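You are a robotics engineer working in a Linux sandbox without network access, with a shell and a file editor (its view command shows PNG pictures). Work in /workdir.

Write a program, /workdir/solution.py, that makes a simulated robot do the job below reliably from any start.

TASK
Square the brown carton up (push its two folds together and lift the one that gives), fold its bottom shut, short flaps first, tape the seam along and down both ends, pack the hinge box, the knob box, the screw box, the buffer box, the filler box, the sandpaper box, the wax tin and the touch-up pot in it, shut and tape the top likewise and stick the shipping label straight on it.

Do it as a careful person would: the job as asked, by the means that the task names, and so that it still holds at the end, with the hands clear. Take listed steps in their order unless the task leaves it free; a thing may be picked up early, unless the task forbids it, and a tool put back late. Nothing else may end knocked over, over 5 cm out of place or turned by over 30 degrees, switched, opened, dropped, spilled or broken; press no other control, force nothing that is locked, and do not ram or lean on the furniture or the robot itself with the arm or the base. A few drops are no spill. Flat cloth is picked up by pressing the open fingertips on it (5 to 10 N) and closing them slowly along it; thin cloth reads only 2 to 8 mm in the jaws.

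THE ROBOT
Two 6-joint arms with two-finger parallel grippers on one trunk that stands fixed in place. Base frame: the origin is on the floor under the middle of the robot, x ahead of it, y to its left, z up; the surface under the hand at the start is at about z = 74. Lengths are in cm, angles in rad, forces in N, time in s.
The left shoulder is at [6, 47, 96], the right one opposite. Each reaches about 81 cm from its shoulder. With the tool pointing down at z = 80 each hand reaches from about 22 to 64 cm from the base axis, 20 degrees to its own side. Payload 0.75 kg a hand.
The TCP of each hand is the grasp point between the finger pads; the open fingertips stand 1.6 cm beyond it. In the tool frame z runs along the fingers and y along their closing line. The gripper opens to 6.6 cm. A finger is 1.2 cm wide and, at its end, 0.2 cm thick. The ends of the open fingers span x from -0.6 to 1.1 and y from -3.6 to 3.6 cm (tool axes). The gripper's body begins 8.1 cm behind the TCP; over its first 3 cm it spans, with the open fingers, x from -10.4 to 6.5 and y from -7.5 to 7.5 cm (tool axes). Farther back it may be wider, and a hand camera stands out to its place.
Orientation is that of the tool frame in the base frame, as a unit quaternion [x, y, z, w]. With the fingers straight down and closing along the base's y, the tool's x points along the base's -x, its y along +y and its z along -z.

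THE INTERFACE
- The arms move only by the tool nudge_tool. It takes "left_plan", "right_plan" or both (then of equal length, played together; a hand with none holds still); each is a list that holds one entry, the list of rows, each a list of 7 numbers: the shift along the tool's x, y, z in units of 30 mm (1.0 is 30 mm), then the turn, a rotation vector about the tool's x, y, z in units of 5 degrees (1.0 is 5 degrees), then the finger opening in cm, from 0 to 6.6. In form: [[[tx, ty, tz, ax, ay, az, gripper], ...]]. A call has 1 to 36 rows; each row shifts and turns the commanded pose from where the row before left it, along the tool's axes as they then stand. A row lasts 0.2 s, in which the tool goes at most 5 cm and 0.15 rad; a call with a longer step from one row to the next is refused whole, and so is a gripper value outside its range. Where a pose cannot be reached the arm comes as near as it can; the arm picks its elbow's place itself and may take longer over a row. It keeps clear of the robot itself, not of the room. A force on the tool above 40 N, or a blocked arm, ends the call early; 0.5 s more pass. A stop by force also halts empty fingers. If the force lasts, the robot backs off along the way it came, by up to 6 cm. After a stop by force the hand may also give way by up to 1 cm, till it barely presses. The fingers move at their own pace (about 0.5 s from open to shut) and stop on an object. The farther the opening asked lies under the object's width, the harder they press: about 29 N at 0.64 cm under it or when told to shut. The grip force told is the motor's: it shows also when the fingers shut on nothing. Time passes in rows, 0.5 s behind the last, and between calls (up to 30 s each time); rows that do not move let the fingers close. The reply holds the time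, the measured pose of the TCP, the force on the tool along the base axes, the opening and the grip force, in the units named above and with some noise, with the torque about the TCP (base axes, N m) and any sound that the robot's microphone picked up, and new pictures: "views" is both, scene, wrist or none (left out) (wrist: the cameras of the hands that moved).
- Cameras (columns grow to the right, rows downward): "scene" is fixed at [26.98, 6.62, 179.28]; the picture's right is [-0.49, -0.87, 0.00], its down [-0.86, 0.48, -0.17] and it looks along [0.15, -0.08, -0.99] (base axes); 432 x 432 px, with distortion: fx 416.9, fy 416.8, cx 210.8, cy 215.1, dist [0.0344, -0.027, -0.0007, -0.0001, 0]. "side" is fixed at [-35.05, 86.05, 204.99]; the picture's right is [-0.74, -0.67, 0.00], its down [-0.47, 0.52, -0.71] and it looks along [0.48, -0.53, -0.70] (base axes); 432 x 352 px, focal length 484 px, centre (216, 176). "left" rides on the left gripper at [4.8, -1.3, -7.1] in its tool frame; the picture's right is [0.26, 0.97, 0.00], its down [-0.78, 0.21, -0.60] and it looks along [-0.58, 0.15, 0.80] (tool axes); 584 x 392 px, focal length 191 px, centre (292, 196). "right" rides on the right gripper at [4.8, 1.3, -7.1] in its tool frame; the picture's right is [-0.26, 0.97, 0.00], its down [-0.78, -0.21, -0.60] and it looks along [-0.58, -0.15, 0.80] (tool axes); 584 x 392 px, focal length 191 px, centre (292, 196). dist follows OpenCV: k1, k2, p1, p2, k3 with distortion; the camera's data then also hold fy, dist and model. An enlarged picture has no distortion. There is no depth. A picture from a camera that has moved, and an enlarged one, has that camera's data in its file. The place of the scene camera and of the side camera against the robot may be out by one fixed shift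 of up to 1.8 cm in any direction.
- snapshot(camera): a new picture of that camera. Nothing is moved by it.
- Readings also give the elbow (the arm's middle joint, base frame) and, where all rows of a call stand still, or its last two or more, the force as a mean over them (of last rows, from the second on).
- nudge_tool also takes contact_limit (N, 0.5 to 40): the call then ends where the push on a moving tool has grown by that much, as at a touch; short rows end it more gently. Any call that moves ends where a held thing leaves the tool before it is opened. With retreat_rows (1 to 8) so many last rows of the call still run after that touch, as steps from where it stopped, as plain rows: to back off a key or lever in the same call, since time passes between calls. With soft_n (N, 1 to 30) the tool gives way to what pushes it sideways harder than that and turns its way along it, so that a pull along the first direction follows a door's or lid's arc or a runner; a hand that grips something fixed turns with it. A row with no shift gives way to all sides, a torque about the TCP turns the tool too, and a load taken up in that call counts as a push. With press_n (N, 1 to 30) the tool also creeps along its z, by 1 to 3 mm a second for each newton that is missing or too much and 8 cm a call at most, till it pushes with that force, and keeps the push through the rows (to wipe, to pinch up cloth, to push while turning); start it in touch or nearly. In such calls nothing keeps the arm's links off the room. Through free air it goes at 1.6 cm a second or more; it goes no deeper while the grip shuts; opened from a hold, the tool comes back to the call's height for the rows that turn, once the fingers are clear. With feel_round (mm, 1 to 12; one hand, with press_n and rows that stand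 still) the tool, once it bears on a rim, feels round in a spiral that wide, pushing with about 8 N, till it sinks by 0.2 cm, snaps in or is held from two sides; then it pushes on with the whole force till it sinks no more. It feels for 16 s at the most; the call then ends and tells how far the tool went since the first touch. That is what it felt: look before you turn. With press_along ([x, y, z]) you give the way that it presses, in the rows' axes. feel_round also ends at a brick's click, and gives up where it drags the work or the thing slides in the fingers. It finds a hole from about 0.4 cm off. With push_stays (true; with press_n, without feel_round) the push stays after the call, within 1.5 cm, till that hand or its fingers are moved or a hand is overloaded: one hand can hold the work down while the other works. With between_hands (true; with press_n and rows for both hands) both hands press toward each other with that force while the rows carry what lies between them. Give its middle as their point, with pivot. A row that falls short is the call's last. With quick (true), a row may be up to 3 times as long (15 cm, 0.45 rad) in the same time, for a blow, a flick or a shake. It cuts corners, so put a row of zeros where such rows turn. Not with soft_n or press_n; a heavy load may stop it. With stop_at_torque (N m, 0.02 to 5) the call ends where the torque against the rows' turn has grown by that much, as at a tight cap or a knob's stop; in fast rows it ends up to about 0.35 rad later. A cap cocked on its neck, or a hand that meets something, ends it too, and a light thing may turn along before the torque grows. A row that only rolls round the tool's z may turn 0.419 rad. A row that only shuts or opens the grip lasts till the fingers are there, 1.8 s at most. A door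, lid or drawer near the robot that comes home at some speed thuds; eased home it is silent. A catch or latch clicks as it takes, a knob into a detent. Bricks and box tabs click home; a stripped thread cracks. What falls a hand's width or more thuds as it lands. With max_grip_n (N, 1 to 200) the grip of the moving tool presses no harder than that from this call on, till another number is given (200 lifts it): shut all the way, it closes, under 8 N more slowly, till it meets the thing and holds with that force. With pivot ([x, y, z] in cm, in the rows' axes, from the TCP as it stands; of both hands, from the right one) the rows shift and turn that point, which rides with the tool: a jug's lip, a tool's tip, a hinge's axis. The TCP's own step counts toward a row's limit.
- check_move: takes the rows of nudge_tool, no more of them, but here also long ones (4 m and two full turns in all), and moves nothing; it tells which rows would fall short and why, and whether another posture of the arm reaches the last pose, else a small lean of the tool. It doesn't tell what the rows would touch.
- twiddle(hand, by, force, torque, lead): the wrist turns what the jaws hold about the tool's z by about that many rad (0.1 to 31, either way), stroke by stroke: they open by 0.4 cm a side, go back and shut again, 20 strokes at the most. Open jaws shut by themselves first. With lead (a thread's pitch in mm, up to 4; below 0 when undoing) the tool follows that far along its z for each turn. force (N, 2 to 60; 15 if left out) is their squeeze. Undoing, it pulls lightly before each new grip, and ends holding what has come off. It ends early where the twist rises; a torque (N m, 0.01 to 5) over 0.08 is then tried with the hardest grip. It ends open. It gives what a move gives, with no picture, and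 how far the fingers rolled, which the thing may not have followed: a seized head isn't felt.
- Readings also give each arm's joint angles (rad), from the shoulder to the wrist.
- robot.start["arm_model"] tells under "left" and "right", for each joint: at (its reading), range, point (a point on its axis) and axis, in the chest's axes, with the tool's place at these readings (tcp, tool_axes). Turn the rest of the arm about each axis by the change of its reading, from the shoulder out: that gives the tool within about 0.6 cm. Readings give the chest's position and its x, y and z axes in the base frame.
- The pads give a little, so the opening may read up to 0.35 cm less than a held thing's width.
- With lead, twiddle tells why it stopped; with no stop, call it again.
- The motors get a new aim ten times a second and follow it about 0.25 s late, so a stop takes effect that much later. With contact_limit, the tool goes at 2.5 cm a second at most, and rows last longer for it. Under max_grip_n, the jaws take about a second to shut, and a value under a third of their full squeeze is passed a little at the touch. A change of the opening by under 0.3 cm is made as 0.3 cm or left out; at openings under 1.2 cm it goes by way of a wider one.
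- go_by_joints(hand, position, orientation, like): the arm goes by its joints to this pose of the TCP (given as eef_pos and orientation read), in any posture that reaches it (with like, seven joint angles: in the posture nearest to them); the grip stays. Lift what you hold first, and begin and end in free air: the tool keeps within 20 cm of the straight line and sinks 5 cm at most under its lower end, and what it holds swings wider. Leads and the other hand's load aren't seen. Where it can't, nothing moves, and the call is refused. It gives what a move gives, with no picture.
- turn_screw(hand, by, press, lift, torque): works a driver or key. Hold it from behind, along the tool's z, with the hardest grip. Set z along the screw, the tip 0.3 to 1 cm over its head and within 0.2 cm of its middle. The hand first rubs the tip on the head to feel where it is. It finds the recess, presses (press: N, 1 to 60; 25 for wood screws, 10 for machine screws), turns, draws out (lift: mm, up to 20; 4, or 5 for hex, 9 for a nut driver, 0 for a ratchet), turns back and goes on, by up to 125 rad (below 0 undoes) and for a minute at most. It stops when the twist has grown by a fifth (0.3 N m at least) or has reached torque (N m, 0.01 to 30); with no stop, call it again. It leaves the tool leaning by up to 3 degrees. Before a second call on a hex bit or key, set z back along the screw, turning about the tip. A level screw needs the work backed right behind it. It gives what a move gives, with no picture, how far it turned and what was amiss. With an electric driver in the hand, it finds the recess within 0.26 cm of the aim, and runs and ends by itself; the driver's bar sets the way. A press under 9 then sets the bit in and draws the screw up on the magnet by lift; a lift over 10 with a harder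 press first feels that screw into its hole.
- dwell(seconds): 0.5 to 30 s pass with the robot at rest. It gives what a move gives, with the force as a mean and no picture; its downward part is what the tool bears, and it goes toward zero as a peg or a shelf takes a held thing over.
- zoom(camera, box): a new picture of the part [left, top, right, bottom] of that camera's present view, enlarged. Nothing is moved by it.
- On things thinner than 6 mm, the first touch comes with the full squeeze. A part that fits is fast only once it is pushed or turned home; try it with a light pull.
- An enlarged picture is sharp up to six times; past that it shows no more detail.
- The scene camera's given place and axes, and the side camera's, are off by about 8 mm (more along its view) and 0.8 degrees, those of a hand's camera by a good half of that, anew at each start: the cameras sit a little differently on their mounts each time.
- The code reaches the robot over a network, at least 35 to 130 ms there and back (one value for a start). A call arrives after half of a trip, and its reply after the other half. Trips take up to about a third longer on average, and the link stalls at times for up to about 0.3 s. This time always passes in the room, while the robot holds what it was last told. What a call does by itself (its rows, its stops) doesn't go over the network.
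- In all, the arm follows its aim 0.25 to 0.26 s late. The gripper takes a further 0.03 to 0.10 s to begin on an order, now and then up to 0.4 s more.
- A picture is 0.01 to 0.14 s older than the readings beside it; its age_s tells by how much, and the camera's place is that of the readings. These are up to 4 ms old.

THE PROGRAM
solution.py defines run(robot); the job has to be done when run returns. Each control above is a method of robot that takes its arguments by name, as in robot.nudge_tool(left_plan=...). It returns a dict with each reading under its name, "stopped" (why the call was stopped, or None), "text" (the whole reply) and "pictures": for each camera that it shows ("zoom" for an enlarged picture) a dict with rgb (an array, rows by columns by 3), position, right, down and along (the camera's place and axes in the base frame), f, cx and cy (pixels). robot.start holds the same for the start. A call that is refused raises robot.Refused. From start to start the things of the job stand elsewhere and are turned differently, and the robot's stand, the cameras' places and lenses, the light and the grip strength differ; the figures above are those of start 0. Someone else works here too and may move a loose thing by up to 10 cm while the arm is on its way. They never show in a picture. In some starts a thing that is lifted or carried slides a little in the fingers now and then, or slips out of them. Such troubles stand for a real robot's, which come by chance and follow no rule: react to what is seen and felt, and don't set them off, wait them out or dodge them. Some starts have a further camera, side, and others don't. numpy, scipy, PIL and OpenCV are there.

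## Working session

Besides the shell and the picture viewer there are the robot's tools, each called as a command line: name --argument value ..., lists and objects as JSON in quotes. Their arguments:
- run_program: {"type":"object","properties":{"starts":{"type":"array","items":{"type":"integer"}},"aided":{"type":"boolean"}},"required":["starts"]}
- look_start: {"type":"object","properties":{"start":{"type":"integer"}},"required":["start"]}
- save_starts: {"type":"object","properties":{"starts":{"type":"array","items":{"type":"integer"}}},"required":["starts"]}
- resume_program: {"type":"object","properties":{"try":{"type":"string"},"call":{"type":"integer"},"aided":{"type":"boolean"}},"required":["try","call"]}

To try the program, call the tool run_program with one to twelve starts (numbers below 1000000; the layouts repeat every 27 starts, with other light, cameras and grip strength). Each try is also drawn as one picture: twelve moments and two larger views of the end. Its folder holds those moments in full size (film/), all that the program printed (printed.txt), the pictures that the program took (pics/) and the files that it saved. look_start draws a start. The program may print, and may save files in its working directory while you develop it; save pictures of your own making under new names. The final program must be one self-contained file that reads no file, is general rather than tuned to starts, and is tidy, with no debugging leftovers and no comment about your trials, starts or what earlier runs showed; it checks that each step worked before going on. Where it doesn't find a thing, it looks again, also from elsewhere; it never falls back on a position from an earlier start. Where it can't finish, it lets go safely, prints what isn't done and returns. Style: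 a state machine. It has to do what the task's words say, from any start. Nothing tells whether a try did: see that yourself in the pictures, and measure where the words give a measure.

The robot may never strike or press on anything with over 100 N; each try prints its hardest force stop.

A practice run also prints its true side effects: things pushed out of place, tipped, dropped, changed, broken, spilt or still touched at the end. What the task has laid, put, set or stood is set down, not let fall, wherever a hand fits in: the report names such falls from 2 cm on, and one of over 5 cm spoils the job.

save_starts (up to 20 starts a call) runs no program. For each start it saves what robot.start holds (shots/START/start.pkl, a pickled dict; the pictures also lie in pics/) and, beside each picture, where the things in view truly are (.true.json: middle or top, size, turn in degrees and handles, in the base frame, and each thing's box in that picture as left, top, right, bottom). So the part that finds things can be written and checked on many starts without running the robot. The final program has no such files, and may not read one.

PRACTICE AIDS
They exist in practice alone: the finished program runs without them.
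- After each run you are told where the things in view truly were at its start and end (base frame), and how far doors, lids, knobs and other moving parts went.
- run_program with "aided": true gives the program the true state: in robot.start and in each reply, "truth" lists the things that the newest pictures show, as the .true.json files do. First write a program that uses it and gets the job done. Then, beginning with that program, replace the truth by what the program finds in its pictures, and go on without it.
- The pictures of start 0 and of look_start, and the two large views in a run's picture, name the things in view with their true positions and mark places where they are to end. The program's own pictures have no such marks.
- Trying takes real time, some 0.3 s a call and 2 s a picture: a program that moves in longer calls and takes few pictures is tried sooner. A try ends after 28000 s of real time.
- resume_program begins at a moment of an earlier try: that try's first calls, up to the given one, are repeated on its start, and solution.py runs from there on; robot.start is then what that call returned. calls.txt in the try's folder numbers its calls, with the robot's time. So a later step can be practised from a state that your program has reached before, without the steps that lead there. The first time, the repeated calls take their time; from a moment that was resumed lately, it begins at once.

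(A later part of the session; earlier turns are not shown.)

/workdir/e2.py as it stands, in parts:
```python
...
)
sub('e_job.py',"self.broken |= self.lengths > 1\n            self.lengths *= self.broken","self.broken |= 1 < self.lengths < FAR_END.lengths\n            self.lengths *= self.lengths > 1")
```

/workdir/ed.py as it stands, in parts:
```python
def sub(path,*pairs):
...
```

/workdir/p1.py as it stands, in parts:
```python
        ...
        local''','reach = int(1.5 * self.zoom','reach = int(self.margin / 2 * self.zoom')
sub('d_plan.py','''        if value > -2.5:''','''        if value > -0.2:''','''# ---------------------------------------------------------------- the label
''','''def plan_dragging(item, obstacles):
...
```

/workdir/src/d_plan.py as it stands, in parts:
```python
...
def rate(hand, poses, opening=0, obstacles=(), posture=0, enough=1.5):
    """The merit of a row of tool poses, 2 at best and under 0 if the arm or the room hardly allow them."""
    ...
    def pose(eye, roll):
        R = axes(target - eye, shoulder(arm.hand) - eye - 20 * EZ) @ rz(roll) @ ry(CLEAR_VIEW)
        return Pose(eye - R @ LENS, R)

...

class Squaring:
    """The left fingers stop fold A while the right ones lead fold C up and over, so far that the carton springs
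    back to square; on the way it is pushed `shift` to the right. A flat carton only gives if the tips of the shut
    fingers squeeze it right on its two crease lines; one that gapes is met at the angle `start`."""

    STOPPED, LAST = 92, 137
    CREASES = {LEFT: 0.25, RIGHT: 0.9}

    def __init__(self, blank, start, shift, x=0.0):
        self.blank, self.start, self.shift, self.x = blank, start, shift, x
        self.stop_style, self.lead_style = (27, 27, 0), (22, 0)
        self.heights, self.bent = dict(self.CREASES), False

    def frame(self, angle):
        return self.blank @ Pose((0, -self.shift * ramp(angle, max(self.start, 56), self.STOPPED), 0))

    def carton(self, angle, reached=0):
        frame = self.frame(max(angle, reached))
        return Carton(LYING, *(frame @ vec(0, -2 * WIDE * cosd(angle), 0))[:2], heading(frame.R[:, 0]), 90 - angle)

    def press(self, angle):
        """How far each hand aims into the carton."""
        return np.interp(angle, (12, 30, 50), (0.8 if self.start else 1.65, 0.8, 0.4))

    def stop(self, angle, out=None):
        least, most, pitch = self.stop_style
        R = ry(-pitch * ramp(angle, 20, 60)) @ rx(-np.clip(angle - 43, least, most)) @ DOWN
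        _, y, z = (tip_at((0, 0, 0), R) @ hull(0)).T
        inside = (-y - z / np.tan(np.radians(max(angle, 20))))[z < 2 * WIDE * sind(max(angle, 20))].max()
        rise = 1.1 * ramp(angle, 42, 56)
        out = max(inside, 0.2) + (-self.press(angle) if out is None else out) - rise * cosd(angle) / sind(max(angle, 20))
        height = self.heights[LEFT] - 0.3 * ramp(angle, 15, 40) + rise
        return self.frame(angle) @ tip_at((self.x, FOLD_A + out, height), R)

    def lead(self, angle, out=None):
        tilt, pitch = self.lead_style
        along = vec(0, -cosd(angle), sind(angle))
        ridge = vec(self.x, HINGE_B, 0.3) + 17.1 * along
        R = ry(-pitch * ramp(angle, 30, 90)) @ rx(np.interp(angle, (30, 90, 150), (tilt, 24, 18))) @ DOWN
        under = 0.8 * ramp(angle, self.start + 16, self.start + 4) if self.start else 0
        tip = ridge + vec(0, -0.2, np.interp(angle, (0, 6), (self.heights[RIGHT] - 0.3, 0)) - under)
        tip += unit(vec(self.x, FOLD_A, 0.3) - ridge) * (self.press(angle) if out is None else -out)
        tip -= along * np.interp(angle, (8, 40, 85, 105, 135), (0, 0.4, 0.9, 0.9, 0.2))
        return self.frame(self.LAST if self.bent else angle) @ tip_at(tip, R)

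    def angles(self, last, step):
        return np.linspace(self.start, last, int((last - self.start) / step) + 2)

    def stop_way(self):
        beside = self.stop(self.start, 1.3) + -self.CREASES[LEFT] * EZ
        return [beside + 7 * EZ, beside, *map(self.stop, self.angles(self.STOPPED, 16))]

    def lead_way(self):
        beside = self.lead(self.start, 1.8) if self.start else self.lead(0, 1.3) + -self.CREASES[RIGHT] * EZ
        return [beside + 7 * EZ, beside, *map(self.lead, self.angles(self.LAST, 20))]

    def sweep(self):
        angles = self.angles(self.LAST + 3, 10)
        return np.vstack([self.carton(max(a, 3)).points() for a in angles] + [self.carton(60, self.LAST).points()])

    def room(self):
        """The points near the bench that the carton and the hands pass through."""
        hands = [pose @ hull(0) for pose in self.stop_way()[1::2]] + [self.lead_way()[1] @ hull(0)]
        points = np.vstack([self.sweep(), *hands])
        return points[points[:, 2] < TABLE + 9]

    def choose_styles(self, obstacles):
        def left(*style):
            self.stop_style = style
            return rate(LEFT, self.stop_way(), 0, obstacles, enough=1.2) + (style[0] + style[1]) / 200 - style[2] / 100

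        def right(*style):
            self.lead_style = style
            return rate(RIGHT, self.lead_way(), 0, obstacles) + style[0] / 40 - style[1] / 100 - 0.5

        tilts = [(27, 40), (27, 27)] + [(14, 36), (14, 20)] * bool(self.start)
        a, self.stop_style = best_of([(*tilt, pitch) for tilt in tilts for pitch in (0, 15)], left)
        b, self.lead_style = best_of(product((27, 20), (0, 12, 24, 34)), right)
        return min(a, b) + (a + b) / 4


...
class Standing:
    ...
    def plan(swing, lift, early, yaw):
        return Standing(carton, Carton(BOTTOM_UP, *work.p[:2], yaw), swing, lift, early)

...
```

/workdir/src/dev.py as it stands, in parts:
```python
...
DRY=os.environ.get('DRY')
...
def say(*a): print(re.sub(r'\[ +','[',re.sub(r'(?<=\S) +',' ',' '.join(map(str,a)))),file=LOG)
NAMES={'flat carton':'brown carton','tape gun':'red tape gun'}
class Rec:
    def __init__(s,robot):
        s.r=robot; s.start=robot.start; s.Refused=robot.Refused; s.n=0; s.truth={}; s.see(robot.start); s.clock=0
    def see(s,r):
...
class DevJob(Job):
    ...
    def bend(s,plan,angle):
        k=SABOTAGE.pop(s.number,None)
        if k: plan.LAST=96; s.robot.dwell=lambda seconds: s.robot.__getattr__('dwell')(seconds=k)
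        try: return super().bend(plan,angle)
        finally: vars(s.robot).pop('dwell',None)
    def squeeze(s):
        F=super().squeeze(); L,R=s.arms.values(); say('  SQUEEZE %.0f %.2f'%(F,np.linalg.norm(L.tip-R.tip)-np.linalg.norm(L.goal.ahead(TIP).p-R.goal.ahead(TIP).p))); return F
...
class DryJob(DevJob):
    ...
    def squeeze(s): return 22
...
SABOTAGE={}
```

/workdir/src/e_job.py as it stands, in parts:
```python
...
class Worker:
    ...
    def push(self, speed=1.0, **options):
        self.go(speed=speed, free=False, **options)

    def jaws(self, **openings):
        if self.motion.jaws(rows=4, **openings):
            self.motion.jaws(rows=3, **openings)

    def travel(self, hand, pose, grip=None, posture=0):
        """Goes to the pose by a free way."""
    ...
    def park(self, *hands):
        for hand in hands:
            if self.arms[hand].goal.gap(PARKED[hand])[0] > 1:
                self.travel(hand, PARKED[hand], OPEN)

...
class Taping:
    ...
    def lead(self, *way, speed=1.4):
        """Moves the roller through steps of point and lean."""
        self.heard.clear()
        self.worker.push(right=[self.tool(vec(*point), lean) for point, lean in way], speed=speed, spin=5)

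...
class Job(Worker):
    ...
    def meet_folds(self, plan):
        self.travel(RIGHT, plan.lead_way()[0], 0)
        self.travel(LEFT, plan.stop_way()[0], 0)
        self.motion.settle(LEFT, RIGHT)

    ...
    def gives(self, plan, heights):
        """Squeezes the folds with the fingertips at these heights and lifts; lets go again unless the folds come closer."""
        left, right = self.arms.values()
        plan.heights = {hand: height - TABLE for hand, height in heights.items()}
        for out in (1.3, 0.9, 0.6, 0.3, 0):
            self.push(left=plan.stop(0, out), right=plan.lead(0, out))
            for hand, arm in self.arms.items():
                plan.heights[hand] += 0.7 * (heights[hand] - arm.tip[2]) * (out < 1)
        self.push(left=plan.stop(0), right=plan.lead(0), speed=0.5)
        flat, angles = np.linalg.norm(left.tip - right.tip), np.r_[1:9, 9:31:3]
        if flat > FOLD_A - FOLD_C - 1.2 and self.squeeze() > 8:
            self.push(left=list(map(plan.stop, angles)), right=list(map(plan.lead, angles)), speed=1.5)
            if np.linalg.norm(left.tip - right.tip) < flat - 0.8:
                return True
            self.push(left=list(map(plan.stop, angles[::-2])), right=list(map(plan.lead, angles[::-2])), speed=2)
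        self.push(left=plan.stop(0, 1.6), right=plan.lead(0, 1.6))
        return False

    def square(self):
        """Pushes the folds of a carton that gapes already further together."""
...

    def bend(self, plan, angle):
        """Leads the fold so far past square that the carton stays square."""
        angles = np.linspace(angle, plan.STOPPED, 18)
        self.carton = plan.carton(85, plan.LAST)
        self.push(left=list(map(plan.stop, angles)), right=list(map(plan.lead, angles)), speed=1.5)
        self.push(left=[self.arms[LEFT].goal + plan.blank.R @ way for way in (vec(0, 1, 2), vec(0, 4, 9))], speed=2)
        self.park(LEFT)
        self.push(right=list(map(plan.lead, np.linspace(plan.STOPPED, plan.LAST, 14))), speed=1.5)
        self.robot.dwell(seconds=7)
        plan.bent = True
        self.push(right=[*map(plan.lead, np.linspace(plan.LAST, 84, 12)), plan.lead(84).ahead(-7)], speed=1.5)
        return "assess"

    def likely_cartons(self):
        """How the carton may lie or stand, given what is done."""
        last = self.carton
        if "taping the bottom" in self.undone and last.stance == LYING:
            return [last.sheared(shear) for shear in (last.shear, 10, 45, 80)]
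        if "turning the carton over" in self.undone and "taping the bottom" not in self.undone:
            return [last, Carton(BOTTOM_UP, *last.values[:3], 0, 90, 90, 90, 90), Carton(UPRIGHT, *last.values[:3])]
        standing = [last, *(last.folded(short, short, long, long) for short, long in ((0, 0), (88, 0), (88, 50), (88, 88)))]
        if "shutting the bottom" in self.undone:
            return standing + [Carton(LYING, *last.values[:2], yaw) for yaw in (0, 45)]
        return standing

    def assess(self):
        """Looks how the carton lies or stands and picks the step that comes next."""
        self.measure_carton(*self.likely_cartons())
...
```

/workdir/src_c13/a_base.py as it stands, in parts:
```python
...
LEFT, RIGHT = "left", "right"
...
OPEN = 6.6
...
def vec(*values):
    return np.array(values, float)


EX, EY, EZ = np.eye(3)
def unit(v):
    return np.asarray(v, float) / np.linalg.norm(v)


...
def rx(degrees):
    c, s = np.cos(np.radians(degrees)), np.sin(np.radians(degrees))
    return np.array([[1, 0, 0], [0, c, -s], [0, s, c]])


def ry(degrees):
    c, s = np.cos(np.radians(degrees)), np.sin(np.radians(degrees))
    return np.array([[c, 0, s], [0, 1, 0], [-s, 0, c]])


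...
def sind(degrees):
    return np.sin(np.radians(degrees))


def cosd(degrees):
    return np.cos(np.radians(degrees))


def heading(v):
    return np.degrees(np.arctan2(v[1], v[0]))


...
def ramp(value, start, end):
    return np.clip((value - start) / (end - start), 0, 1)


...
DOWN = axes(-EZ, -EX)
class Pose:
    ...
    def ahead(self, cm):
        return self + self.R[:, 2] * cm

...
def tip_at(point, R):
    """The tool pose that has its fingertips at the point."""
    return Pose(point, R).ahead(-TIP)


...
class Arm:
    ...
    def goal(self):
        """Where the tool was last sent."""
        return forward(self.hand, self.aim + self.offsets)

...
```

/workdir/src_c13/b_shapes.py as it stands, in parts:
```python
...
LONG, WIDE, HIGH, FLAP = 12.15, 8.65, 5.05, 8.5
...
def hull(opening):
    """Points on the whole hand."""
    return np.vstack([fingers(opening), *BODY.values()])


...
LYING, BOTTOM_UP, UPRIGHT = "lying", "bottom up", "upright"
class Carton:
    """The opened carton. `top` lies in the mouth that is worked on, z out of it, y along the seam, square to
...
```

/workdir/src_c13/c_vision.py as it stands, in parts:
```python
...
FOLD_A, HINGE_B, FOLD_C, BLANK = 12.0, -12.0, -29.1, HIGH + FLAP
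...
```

```bash
cd /workdir; cat src/dev.py
```

```text
# ---- development helpers
import pickle, time, os, sys, types, traceback, copy
_mod=types.ModuleType('devmod'); sys.modules['devmod']=_mod
for _k,_v in list(globals().items()):
    if isinstance(_v,type) and _v.__module__==__name__: _v.__module__='devmod'; setattr(_mod,_k,_v)
np.set_printoptions(precision=2,suppress=True,linewidth=250)
DRY=os.environ.get('DRY')
LOG=open('log.txt','w',buffering=1)
def say(*a): print(re.sub(r'\[ +','[',re.sub(r'(?<=\S) +',' ',' '.join(map(str,a)))),file=LOG)
NAMES={'flat carton':'brown carton','tape gun':'red tape gun'}
class Rec:
    def __init__(s,robot):
        s.r=robot; s.start=robot.start; s.Refused=robot.Refused; s.n=0; s.truth={}; s.see(robot.start); s.clock=0
    def see(s,r):
        s.clock=r.get('clock',getattr(s,'clock',0))
        for t in r.get('truth') or []: s.truth[t['name']]=dict(t,n=s.n)
    def __getattr__(s,name):
        if name.startswith('__'): raise AttributeError
        f=getattr(s.r,name)
        def g(**k):
            r=f(**k); s.n+=1; s.see(r); return r
        return g
def logged(name,show):
    f=globals()[name]
    def g(*a,**k):
        t=time.time(); r=f(*a,**k); say('  PLAN',name,show(r,*a),'%.1fs'%(time.time()-t)); return r
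    globals()[name]=g
logged('plan_squaring',lambda r,*a:'%.2f slide %s shift %s x %s stop %s lead %s'%(r[0],(a[0].inv()@r[1].blank).p[:2],r[1].shift,r[1].x,r[1].stop_style,r[1].lead_style))
logged('plan_standing',lambda r,*a:'%.2f lift %s early %s yaw %s swing %.0f'%(r[0],r[1].lift,r[1].early,r[1].goal.values[2],np.degrees(np.arcsin(-r[1].pinch.R[1,2]))))
logged('plan_gun_grip',lambda r,*a:'off %.0f'%r.gap(GUN_GRIP)[1])
logged('plan_label',lambda r,*a:'%.2f %s'%r)
logged('plan_packing',lambda r,i,pk,f,pl,o:'%s %.2f %s %s at %s best pick %.2f'%(i.name,r[0],r[1] and tuple(r[1]),r[2],np.round(pl,1),pk[0][0] if pk else -9))
logged('pick_options',lambda r,i,*a:'%s %s %d'%(i.name,i.pose.p[:2].round(),len(r)))
logged('plan_setting_aside',lambda r,i,*a:'%s %.2f %s %s -> %s'%(i.name,r[0],r[1] and tuple(r[1]),i.pose.p[:2].round(),r[2] and r[2].p[:2]))
logged('plan_dragging',lambda r,i,*a:'%s %.2f %s %s'%(i.name,r[0],r[1],r[2][2].p))
_route=route
def route(arm,goal,obstacles):
    t=time.time(); p=_route(arm,goal,obstacles)
    c=[clearance(arm_points(arm.hand,q,arm.grip,arm.load),obstacles) for q in p]; k=int(np.argmin(c))
    if c[k]<.7 or time.time()-t>2:
        P=arm_points(arm.hand,p[k],arm.grip,arm.load); say('  ROUTE',arm.hand,'room %.1f at %d/%d'%(c[k],k,len(p)),min(obstacles,key=lambda o:o.distance(P).min()).name,'%.1fs'%(time.time()-t))
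    return p
class DevMotion(Motion):
    job=None
    def trace(s,paths,**o):
        w=[]
        for h,p in paths.items():
            p=np.array(p); sl=[slack(q) for q in p]; k=int(np.argmin(sl))
            if sl[k]<2 or p[:,2].max()>164: w.append('%s slack %.0f at %d/%d q=%s'%(h,sl[k],k,len(p),np.round(p[k])))
            if np.abs(p[:,4]).min()<8 and sys._getframe(1).f_code.co_name=='move': w.append('%s singular %.0f'%(h,np.abs(p[:,4]).min()))
        if DRY and sys._getframe(1).f_code.co_name=='move':
            n=len(p); low={}; j=s.job; W=j.obstacles(j.carton,j.blank)+[BENCH_TOP] if j.state not in('pack','take_label') else j.obstacles()
            for k in range(0,n):
                pts={h:arm_points(h,paths[h][k] if h in paths else a.q,a.grip,a.load if j.state=='tape' else None) for h,a in s.arms.items()}
                for h in paths:
                    for B in W:
                        d=clearance(pts[h],[B])
                        if d<low.get((h,B.name),(-1.05 if B.name=='bench' and j.state in('square','open_up','clear') else .3,))[0]: low[h,B.name]=(d,k)
                if np.linalg.norm(pts[LEFT].mean(0)-pts[RIGHT].mean(0))<35:
                    d=cKDTree(pts[LEFT]).query(pts[RIGHT],distance_upper_bound=3)[0].min()
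                    if d<low.get(('hands',''),(1.2,))[0]: low['hands','']=(d,k)
            w+=['%s/%s %.1f at %d/%d'%(*key,*v,n) for key,v in low.items()]
        if w: say('  WARN',where(),'; '.join(w))
        return super().trace(paths,**o)
    def play(s,commands,**o):
        if DRY:
            for h in commands:
                a=s.arms[h]; a.joints=a.aim.copy(); a.command=commands[h][-1]; a.reported=forward(h,a.joints); a.opening=a.grip
            s.robot.n+=1; s.robot.clock+=.2*len(commands[h])+.6; s.heard.update(['snap']*where().startswith('tear_off')); return
        r=super().play(commands,**o); t=''
        for h in commands:
            a=s.arms[h]; t+=' %s %s e%s F%s g%.1f'%(h[0],np.round(a.tip,1),np.round(a.pose.p-a.goal.p,1),np.round(a.force).astype(int),a.opening)
        extra=[l for l in s.reply['text'].split('\n') if not re.match(r'(left|right)_(eef_pos|orientation|force|wrist_torque|opening|gripper_force|joint angles|elbow|mean force):|chest|clock|stops so|(left|right) joints allow',l)]
        say(s.robot.n,'%.0f'%s.reply['clock'],where(),t,*extra)
        if any('heard' in l and not re.fullmatch(r'heard: (rip|snap)',l) for l in extra) or r: say('  NOTE',s.robot.n,where(),*extra)
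        return r
def where():
    f=sys._getframe(1); skip=('play','trace','move','go','push','travel','where','swing','jaws','roll','lead','press','_press','lower','carry','look_at','view_carton')
    while f.f_code.co_name in skip: f=f.f_back
    return '%s:%d'%(f.f_code.co_name,f.f_lineno)
class DevJob(Job):
    state=''
    def __init__(s,robot):
        super().__init__(Rec(robot)); s.motion=DevMotion(s.robot); s.arms=s.motion.arms; s.motion.job=s
    def true(s,name,fresh=12):
        t=s.robot.truth.get(NAMES.get(name,name)); return t if t and t['n']>=s.robot.n-fresh else None
    def err(s,thing):
        t=s.true(thing.name,30)
        if not t or thing.pose is None: return '?'
        yaw=t['yaw']+90*(thing.name in('flat carton','shipping label'))
        return '%s %.0f'%(np.round(thing.pose.p[:2]-t['centre'][:2],1),wrap(thing.yaw-yaw,90 if 'knob' in thing.name else 180)*(not getattr(thing,'round',0)))
    def carton_truth(s,c):
        t=s.true('brown carton')
        if not t: return '?'
        T={k[13:]:v['now'] for k,v in s.robot.truth.items() if 'now' in v and v['n']>=s.robot.n-12}
        w=[f(T[k]) for k,f in(('right wall',float),('left wall',float),('back wall',lambda v:180-v)) if k in T]
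        front=c.panels()[2]; mid=(front[0]+front[1])/2; mid=mid-c.top.R[:,2]*HIGH
        if c.stance==UPRIGHT: mid=c.top@vec(WIDE,0,-HIGH)
        m='top' if c.stance==UPRIGHT else 'bottom'; order=('back','front') if c.stance==UPRIGHT else ('front','back')
        return 'err %s yaw %.0f tilt %s wall %s/%.0f flaps %s / %s'%(np.round(mid-t['centre'],1),wrap(c.values[2]-t['yaw']-90,180),t['tilt'],w[:1],90-c.shear,[T.get('%s %s flap'%(k,m)) for k in('right','left',*order)],np.round(c.flaps))
    def keep(s,tag,views,*more):
        with open('views.pkl','ab') as f:
            out=[]
            for v in views:
                u=copy.copy(v); u.colours=None; u.arm=copy.copy(v.arm); u.rgb=cv2.imencode('.png',v.rgb)[1]; out.append(u)
            pickle.dump((tag,s.robot.n,out,more,s.robot.truth),f)
    def save(s):
        d={k:v for k,v in vars(s).items() if k not in('robot','motion')}
        if s.clutter is not None:
            if not os.path.exists('clutter.pkl'): pickle.dump(s.clutter,open('clutter.pkl','wb'))
            d.pop('clutter'); d['fixed']=[b for b in s.fixed if b is not s.clutter]
        with open('state.pkl','ab') as f: pickle.dump((s.robot.n,d),f)
    def restore(s,run,n):
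        f=open('/workdir/runs/%s/state.pkl'%run,'rb')
        while 1:
            k,d=pickle.load(f)
            if k==n: break
        vars(s).update(d); s.motion.arms=s.arms; s.robot.n=n; s.clutter=pickle.load(open('/workdir/runs/%s/clutter.pkl'%run,'rb'))
        s.fixed.append(s.clutter)
        if 'clock' in s.robot.start: s.motion.take(s.robot.start)
    def search(s,thing,views,near=None):
        before=thing.pose; r=super().search(thing,views,near)
        if before is not None: say('  SEARCH',thing.name,r,before.p[:2],'->',thing.pose.p[:2],s.err(thing))
        return r
    def follow(s,thing,views):
        before=thing.pose; m=refit(views,thing)[1]; r=super().follow(thing,views)
        say('  SEE',thing.name,r,'m%.2f'%m,'moved %.1f'%thing.pose.gap(before)[0],'err',s.err(thing))
        if len(views)<9 or thing is s.blank: s.keep('follow',views,thing)
        return r
    def check_stowed(s,item,hand):
        super().check_stowed(item,hand); t=s.true(item.name)
        say('  STOWED',item.name,s.packed[item.name].p,'true',t and (np.round(s.carton.foot.inv()@t['centre'],1),wrap(t['yaw']-s.carton.values[2]-90,180).round(),t['tilt']))
    def bend(s,plan,angle):
        k=SABOTAGE.pop(s.number,None)
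        if k: plan.LAST=96; s.robot.dwell=lambda seconds: s.robot.__getattr__('dwell')(seconds=k)
        try: return super().bend(plan,angle)
        finally: vars(s.robot).pop('dwell',None)
    def squeeze(s):
        F=super().squeeze(); L,R=s.arms.values(); say('  SQUEEZE %.0f %.2f'%(F,np.linalg.norm(L.tip-R.tip)-np.linalg.norm(L.goal.ahead(TIP).p-R.goal.ahead(TIP).p))); return F
JOB=[None]
_fit_carton=fit_carton
def fit_carton(views,guesses,loose=(12,12,12,12)):
    j=JOB[0]; t=time.time(); c,m=_fit_carton(views,guesses,loose); say('  CARTON',j.state,c.stance,len(views),'m%.2f'%m,np.round(c.values[:3],1),j.carton_truth(c),'%.1fs'%(time.time()-t))
    j.keep('carton',views,guesses,loose,c); return c,m
_fit_hanging_gun=fit_hanging_gun
def fit_hanging_gun(views,gun,tool,hanging):
    j=JOB[0]; h,m=_fit_hanging_gun(views,gun,tool,hanging); t=j.true('tape gun'); G=tool@h.inv(); N=tool@hanging.inv(); e=''
    if t:
        d=unit(np.array(t['centre'])-t['handles'][0]); z=unit(G.R[:,2]-d*(d@G.R[:,2])); T=Pose(t['centre'],axes(z,turn(z,-10.36)@d)); C=j.carton.top.R
        e='roller err %s nominal err %s'%((G@ROLLER-T@ROLLER)@C,(N@ROLLER-T@ROLLER)@C)
    say('  GUN m%.2f'%m,len(views),h.p-hanging.p,'%.1f'%h.gap(hanging)[1],e); j.keep('gun',views,gun,tool,h); return h,m
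_press=Taping.press
def press(s,stretch,cm):
    r=_press(s,stretch,cm); j=s.worker; o=''; snap='SNAP' if s.heard['snap'] else ''
    if DRY:
        r=(cm%2==0) and (stretch is not SEAM or cm>0) or stretch is SEAM and cm==23; r=r if stretch is not FAR_END else cm%2==1; s.lengths+=r; s.silent*=not r; return r
    if j.robot.truth and TRUE_ROLLER and (stretch is not SEAM or cm in(0,12,23) or s.silent>1):
        j.robot.snapshot(camera='right'); t=j.true('tape gun',0); c=j.true('brown carton',400)
        if t and c:
            G=j.arms[RIGHT].pose@s.hanging.inv(); d=unit(np.array(t['centre'])-t['handles'][0]); z=unit(G.R[:,2]-d*(d@G.R[:,2])); T=Pose(t['centre'],axes(z,turn(z,-10.36)@d))
            yaw=j.carton.values[2]; yaw+=wrap(c['yaw']+90-yaw,180); C=Pose(c['centre'],rz(yaw))@Pose((-WIDE if j.carton.stance==UPRIGHT else WIDE,0,HIGH)); o=C.inv()@(T@ROLLER)
            a=C.R.T@T.R[:,0]; o='%.1f,%.1f,%.1f,L%.0f'%(*o,np.degrees(np.arctan2(-a[1],-a[2])))
    say('  TAPE','NSF'[[stretch is x for x in(NEAR_END,SEAM,FAR_END)].index(True)],'%g'%cm,'%.1f'%s.aside,'%.2f'%s.deeper,'RIP' if r else '-',s.lengths,snap or '.',o or '.','trim',s.trim); return r
Taping.press=press
TRUE_ROLLER=False
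class DryJob(DevJob):
    def survey(s):
        import json,glob
        T={t['name']:t for f in glob.glob('/workdir/shots/%s/pics/*.true.json'%DRY) for t in json.load(open(f))['things']}
        T.update(pickle.load(open('/workdir/extra.pkl','rb')).get(int(DRY),{}))
        c=T['brown carton']; s.blank.pose=K=on_table(*c['centre'][:2],wrap(c['yaw']+90,180))
        g=T.get('red tape gun'); s.gun.pose=on_table(*g['centre'][:2],g['yaw']) if g else on_table(max(K.p[0],40)+5,K.p[1]-41+min(0,5-heading(K.R[:,0]))*.2,10)
        l=T['shipping label']; s.label.pose=on_table(*l['centre'][:2],l['yaw']+90)
        for n,i in s.items.items(): i.pose=on_table(*T[n]['centre'][:2],T[n]['yaw'])
        r=([t['centre'] for n,t in T.items() if n=='end rail']+[(0,min((32.5,37.5,42.5),key=lambda y:abs(y-46-K.p[1])))])[0]; dx=5*(int(DRY) in(6,15)); y=r[1]
        C=s.clutter=Clutter.__new__(Clutter); cells=np.moveaxis(np.indices(C.CELLS),0,-1)+C.low
        front=max(69+dx,max(i.pose.p[0] for i in s.items.values() if abs(i.pose.p[1]-y+35)<24)+3.3)
        B=[Block('',Pose((45.5+dx,y,74)),(10,4.5,4)),Block('',Pose((30.5+dx,y+4,74)),(2.2,7.5,3)),Block('',Pose((front+15,y-38,74)),(15,20,40)),Block('',Pose((45+dx,y+25,74)),(9,14,4))]+[Block('',Pose((x+dx,y,74)),(1.5,2.8,21)) for x in(39,45.5,52)]
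        solid=np.min([b.distance(cells) for b in B],axis=0)<0
        C.field=np.float32(ndimage.distance_transform_edt(~solid)-ndimage.distance_transform_edt(solid))-.5
        C.inland=ndimage.distance_transform_edt((cells[:,:,0,0]>22+dx)&(cells[:,:,0,1]>y-97))
        s.choose_workplace(); s.fixed.append(C)
        for h,a in s.arms.items(): a.joints=postures(h,SURVEY[-1][h==RIGHT])[0][0]; a.aim=a.joints.copy()
        return 'clear'
    def see(s,*hands): return [None]
    def locate(s,thing,views=()): pass
    def holds(s,*a): return True
    def squeeze(s): return 22
    def lower(s,h,r): s.push(**{h:r})
    def gives(s,plan,h):
        a=np.r_[0:31:5]; s.push(left=list(map(plan.stop,a)),right=list(map(plan.lead,a))); return True
    def check_stowed(s,*a): pass
    def save(s): pass
if DRY:
    def fit_carton(views,guesses,loose=None):
        if len(views)<2: say('  WARN',JOB[0].state,'views',len(views))
        return guesses[0],1
    def fit_hanging_gun(views,gun,tool,hanging):
        if len(views)<2: say('  WARN gun views',len(views))
        return hanging,1
    def refit(views,thing): return thing.pose,1
RESUME={}
STOP_AT=os.environ.get("STOP")
def run(robot):
    job=JOB[0]=(DryJob if DRY else DevJob)(robot); job.state='survey'
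    k=int(re.search(r'start(\d+)',os.getcwd()).group(1)) if not DRY else 0
    job.number=k
    if k in RESUME and not DRY: job.restore(*RESUME[k])
    visits=Counter()
    try:
        while job.state not in('done',STOP_AT) and job.robot.clock<CUT:
            visits[job.state]+=1
            if visits[job.state]>min(MOST_VISITS.get(job.state,6),PATIENCE if job.state=='recover' else 99):
                job.state='done' if job.state=='give_up' else 'give_up'; continue
            job.save(); say('STATE',job.state,job.robot.n,'t %.0f'%job.robot.clock)
            try: job.state=getattr(job,job.state)()
            except (Trouble,robot.Refused) as e:
                say('TROUBLE',job.state,job.robot.n,e,[f.lineno for f in traceback.extract_tb(e.__traceback__)[1:3]])
                if DRY: raise
                job.robot.snapshot(camera='scene'); job.state=job.state if job.state=='give_up' else 'recover'
    except Exception as e:
        say('FAIL',job.state,job.robot.n,repr(e),'' if isinstance(e,Trouble) else traceback.format_exc())
    if not DRY: job.robot.snapshot(camera='scene')
    say('END',job.state,job.robot.n,'t %.0f'%job.robot.clock,job.undone)
PATIENCE=3
CUT=1250
SABOTAGE={}
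```

```bash
cd /workdir; cp -r src src_c16; cat > e1.py <<'EOF'
from ed import sub
sub('d_plan.py',
('class Squaring:','    def stop(self, angle, out=None):'),
'''class Squaring:
    """The left fingers stop fold A while the right ones lead fold C up and over, so far that the carton springs
    back to square; on the way it is pushed `shift` to the right. A flat carton only gives if the tips of the shut
    fingers squeeze it right on its two crease lines. One that gapes by the angle `start` is taken in the open jaws."""

    STOPPED, LAST = 92, 137
    CREASES = {LEFT: 0.25, RIGHT: 0.9}

    def __init__(self, blank, start, shift, x=0.0):
        self.blank, self.start, self.shift, self.x = blank, start, shift, x
        self.opening = OPEN if start else 0
        self.stop_style, self.lead_style = (27, 27, 0), (45 if start else 22, 0)
        self.heights, self.squeeze = dict(self.CREASES), 0.8 if start else 1.65
        self.reached = self.lower = 0

    def frame(self, angle):
        return self.blank @ Pose((0, -self.shift * ramp(max(angle, self.reached), max(self.start, 56), self.STOPPED), 0))

    def carton(self, angle, reached=0):
        frame = self.frame(max(angle, reached))
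        return Carton(LYING, *(frame @ vec(0, -2 * WIDE * cosd(angle), 0))[:2], heading(frame.R[:, 0]), 90 - angle)

    def press(self, angle):
        """How far each hand aims into the carton."""
        more = 0 if self.start else (self.squeeze - 1.65) / 2
        return np.interp(angle, (12, 30, 50), (self.squeeze, 0.8 + more, 0.4 + more / 2))

''',
('    def lead(self, angle, out=None):','    def angles(self, last, step):'),
'''    def lead(self, angle, out=None):
        along = vec(0, -cosd(angle), sind(angle))
        ridge = vec(self.x, HINGE_B, 0.3) + 17.1 * along
        ridge += unit(vec(self.x, FOLD_A, 0.3) - ridge) * (self.press(angle) if out is None else -out)
        pitched = ry(-self.lead_style[1] * ramp(angle, 30, 90))
        return self.frame(angle) @ (self.astride(angle, pitched) if self.start else self.in_crease(angle, pitched, along)) + \\
            self.blank.R @ ridge

    def in_crease(self, angle, pitched, along):
        """The shut fingertips in the crease of fold C."""
        R = pitched @ rx(np.interp(angle, (30, 90, 150), (self.lead_style[0], 24, 18))) @ DOWN
        tip = vec(0, -0.2, np.interp(angle, (0, 6), (self.heights[RIGHT] - 0.3, 0)))
        return tip_at(tip - along * np.interp(angle, (8, 40, 85, 105, 135), (0, 0.4, 0.9, 0.9, 0.2)), R)

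    def astride(self, angle, pitched):
        """The open jaws over fold C: the lower finger pushes the wall, the upper one comes to bear on the top."""
        R = pitched @ rx(np.interp(angle, (92, 110, 125, 137), (self.lead_style[0], 28, 17, 10))) @ DOWN
        clear = np.interp(angle, (30, 60, 80, 92, 110, 137), (1.8, 0.6, 0, -1, -0.9, -0.2)) - self.lower * ramp(angle, 137, 110)
        span = OPEN * R[:, 1]
        under = span[2] - (abs(clear) if angle < self.reached else clear)
        slope = min(cosd(angle) / sind(angle), -R[1, 2] / R[2, 2])
        return tip_at(vec(0, under * slope + span[1] / 2, span[2] / 2 - under), R)

''',
('    def lead_way(self):','    def sweep(self):'),
'''    def lead_way(self):
        beside = self.lead(self.start, 2.6) if self.start else self.lead(0, 1.3) + -self.CREASES[RIGHT] * EZ
        return [beside.ahead(-7) if self.start else beside + 7 * EZ, beside, *map(self.lead, self.angles(self.LAST, 20))]

''',
"[self.lead_way()[1] @ hull(0)]","[self.lead_way()[1] @ hull(self.opening)]",
"return rate(RIGHT, self.lead_way(), 0, obstacles) + style[0] / 40 - style[1] / 100 - 0.5",
"return rate(RIGHT, self.lead_way(), self.opening, obstacles) + (style[0] - leans[0]) / 40 - style[1] / 100 + 0.2",
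"        tilts = [(27, 40), (27, 27)] + [(14, 36), (14, 20)] * bool(self.start)\n",
"        tilts = [(27, 40), (27, 27)] + [(14, 36), (14, 20)] * bool(self.start)\n        leans = (45, 38, 31) if self.start else (27, 20)\n",
"product((27, 20), (0, 12, 24, 34))","product(leans, (0, 12, 24, 34))",
)
sub('e_job.py',
"self.travel(RIGHT, plan.lead_way()[0], 0)","self.travel(RIGHT, plan.lead_way()[0], plan.opening)",
'''        self.push(left=plan.stop(0), right=plan.lead(0), speed=0.5)
        flat, angles = np.linalg.norm(left.tip - right.tip), np.r_[1:9, 9:31:3]
        if flat > FOLD_A - FOLD_C - 1.2 and self.squeeze() > 8:
''','''        plan.squeeze = force = 0
        while force < 19 and plan.squeeze < 1.8:
            plan.squeeze = min(plan.squeeze + np.clip((22 - force) / 22, 0.2, 0.7), 2)
            self.push(left=plan.stop(0), right=plan.lead(0), speed=0.5)
            force = self.squeeze()
        flat, angles = np.linalg.norm(left.tip - right.tip), np.r_[1:9, 9:31:3]
        if flat > FOLD_A - FOLD_C - 1.2 and force > 8:
''',
('    def bend(self, plan, angle):','    def likely_cartons(self):'),
'''    def bend(self, plan, angle):
        """Leads the fold so far past square that the carton stays square. Once the left hand has made way, only
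        the right one's push from above keeps the carton from sliding; without that push the fold is let down again."""
        left, right = self.arms.values()
        angles = np.linspace(angle, plan.STOPPED, 18)
        self.carton = plan.carton(85, plan.LAST)
        self.push(left=list(map(plan.stop, angles)), right=list(map(plan.lead, angles)), speed=1.5)
        while plan.start and plan.lower < 1.5 and not self.bears_down(RIGHT):
            plan.lower += 0.5
            self.push(right=plan.lead(plan.STOPPED))
        if not self.bears_down(RIGHT):
            plan.reached, self.carton = plan.STOPPED, plan.carton(35, plan.LAST)
            self.push(right=[*map(plan.lead, np.linspace(plan.STOPPED, 35, 10)), plan.lead(28, 2)], speed=2)
            self.push(left=left.goal + plan.blank.R @ vec(0, 3, 9), right=right.goal.ahead(-9), speed=2)
            return "assess"
        self.push(left=[left.goal + plan.blank.R @ way for way in (vec(0, 1, 2), vec(0, 4, 9))], speed=2)
        self.park(LEFT)
        self.push(right=list(map(plan.lead, np.linspace(plan.STOPPED, plan.LAST, 14))), speed=1.5)
        self.robot.dwell(seconds=7)
        plan.reached = plan.LAST
        self.push(right=[*map(plan.lead, np.linspace(plan.LAST, 84, 12)), plan.lead(84).ahead(-7)], speed=1.5)
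        return "assess"

    def bears_down(self, hand):
        return (self.arms[hand].pose.p - self.arms[hand].goal.p)[2] > 0.55

''')
sub('dev.py',
('    def bend(s,plan,angle):','    def squeeze(s):'),
'''    def bears_down(s,h):
        r=super().bears_down(h) or bool(DRY); say('  BEARS',r,'%.2f'%(s.arms[h].pose.p-s.arms[h].goal.p)[2],s.arms[h].force)
        return r and not (SABOTAGE and s.state=='open_up')
''')
EOF
python3 e1.py; cat dr.sh; grep -n "def fit_carton" -A48 src/c_vision.py
```

```text
#!/bin/bash
# dr.sh starts : dry runs, warnings grouped
python3 dry.py $1; cd /tmp/dry; L=$( [ $1 = all ] && seq 0 26 || echo $1 | tr , ' ')
for k in $L; do grep -E '^FAIL|^TROUBLE' $k/log.txt | cut -c1-140 | sed "s/^/$k /"; grep WARN $k/log.txt | sed -E 's/ at [0-9]+\/[0-9]+//g; s/ q=\[[^]]*\]//g; s/ -?[0-9.]+(;|$)/\1/g; s/ +WARN //' | sort -u | sed "s/$/@$k/"; done | awk -F@ 'NF==1{print;next}{a[$1]=a[$1]" "$2}END{for(k in a)print k":"a[k]}' | sort | cut -c1-170
288:def fit_carton(views, guesses, loose=(12, 12, 12, 12)):
289-    """The carton that fits best, starting from the guesses; `loose` tells how unsure its flaps' angles are."""
290-    fits = []
291-    for stance in dict.fromkeys(guess.stance for guess in guesses):
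292-        starts = [guess.values for guess in guesses if guess.stance == stance]
293-        steps = vec(2, 2, 6, 6 * (stance != UPRIGHT), *np.multiply(loose, stance != LYING))
294-        x, match = fit(views, CARTON_LOOK, lambda x: Carton(stance, *x).shapes(), starts, steps, margin=9,
295-                       prior=lambda x: 15 * (((x - starts[0])[3:] / (steps[3:] + 1)) ** 2).sum())
296-        fits.append((Carton(stance, *x), match))
297-    return max(fits, key=lambda one: one[1])
298-
299-
300-def fit_hanging_gun(views, gun, tool, hanging):
301-    """The tool's pose in the frame of the gun that it holds, and how well that matches."""
302-    def changed(x):
303-        return (Pose(ROLL + x[:3], ry(x[3])) @ Pose(-ROLL)).inv() @ hanging
304-
305-    def model(x):
306-        pose = tool @ changed(x).inv() @ Pose(-GUN_HIGH * EZ)
307-        return [pose @ shape for shape in (*gun.shapes, gun.band)]
308-
309-    x, match = fit(views, gun.look, model, [(0, 0, 0, 0), (0, 0, -2.5, 15)], (0.8, 0.6, 0.8, 3), margin=6,
310-                   prior=lambda x: 15 * ((x / vec(1.5, 0.7, 3, 6)) ** 2).sum())
311-    return changed(x), match
312-
313-
314-def seeming_rise(views, thing):
315-    """By how much the thing seems to stand above the bench."""
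316-    def model(x):
317-        return [(on_table(*x[:3]) + EZ * x[3]) @ shape for shape in thing.shapes]
318-
319-    return fit(views, thing.look, model, [(*thing.pose.p[:2], thing.yaw, 0)], (0.5, 0.5, 0, 0.5), most=10)[0][3]
320-
321-
322-# ---------------------------------------------------------------- things
323-
324-class Thing:
325-    """Something on the bench, made of convex shapes; it is sought by a patch of its own colour at `mark`."""
326-
327-    def __init__(self, name, look, shapes, mark, patch, yaws, steps=(1, 1, 12)):
328-        self.name, self.look, self.shapes, self.yaws, self.steps = name, look, shapes, yaws, steps
329-        self.mark, self.patch = vec(*mark), patch
330-        self.pose = None
331-
332-    @property
333-    def yaw(self):
334-        return heading(self.pose.R[:, 0])
335-
336-    def blocks(self):
```

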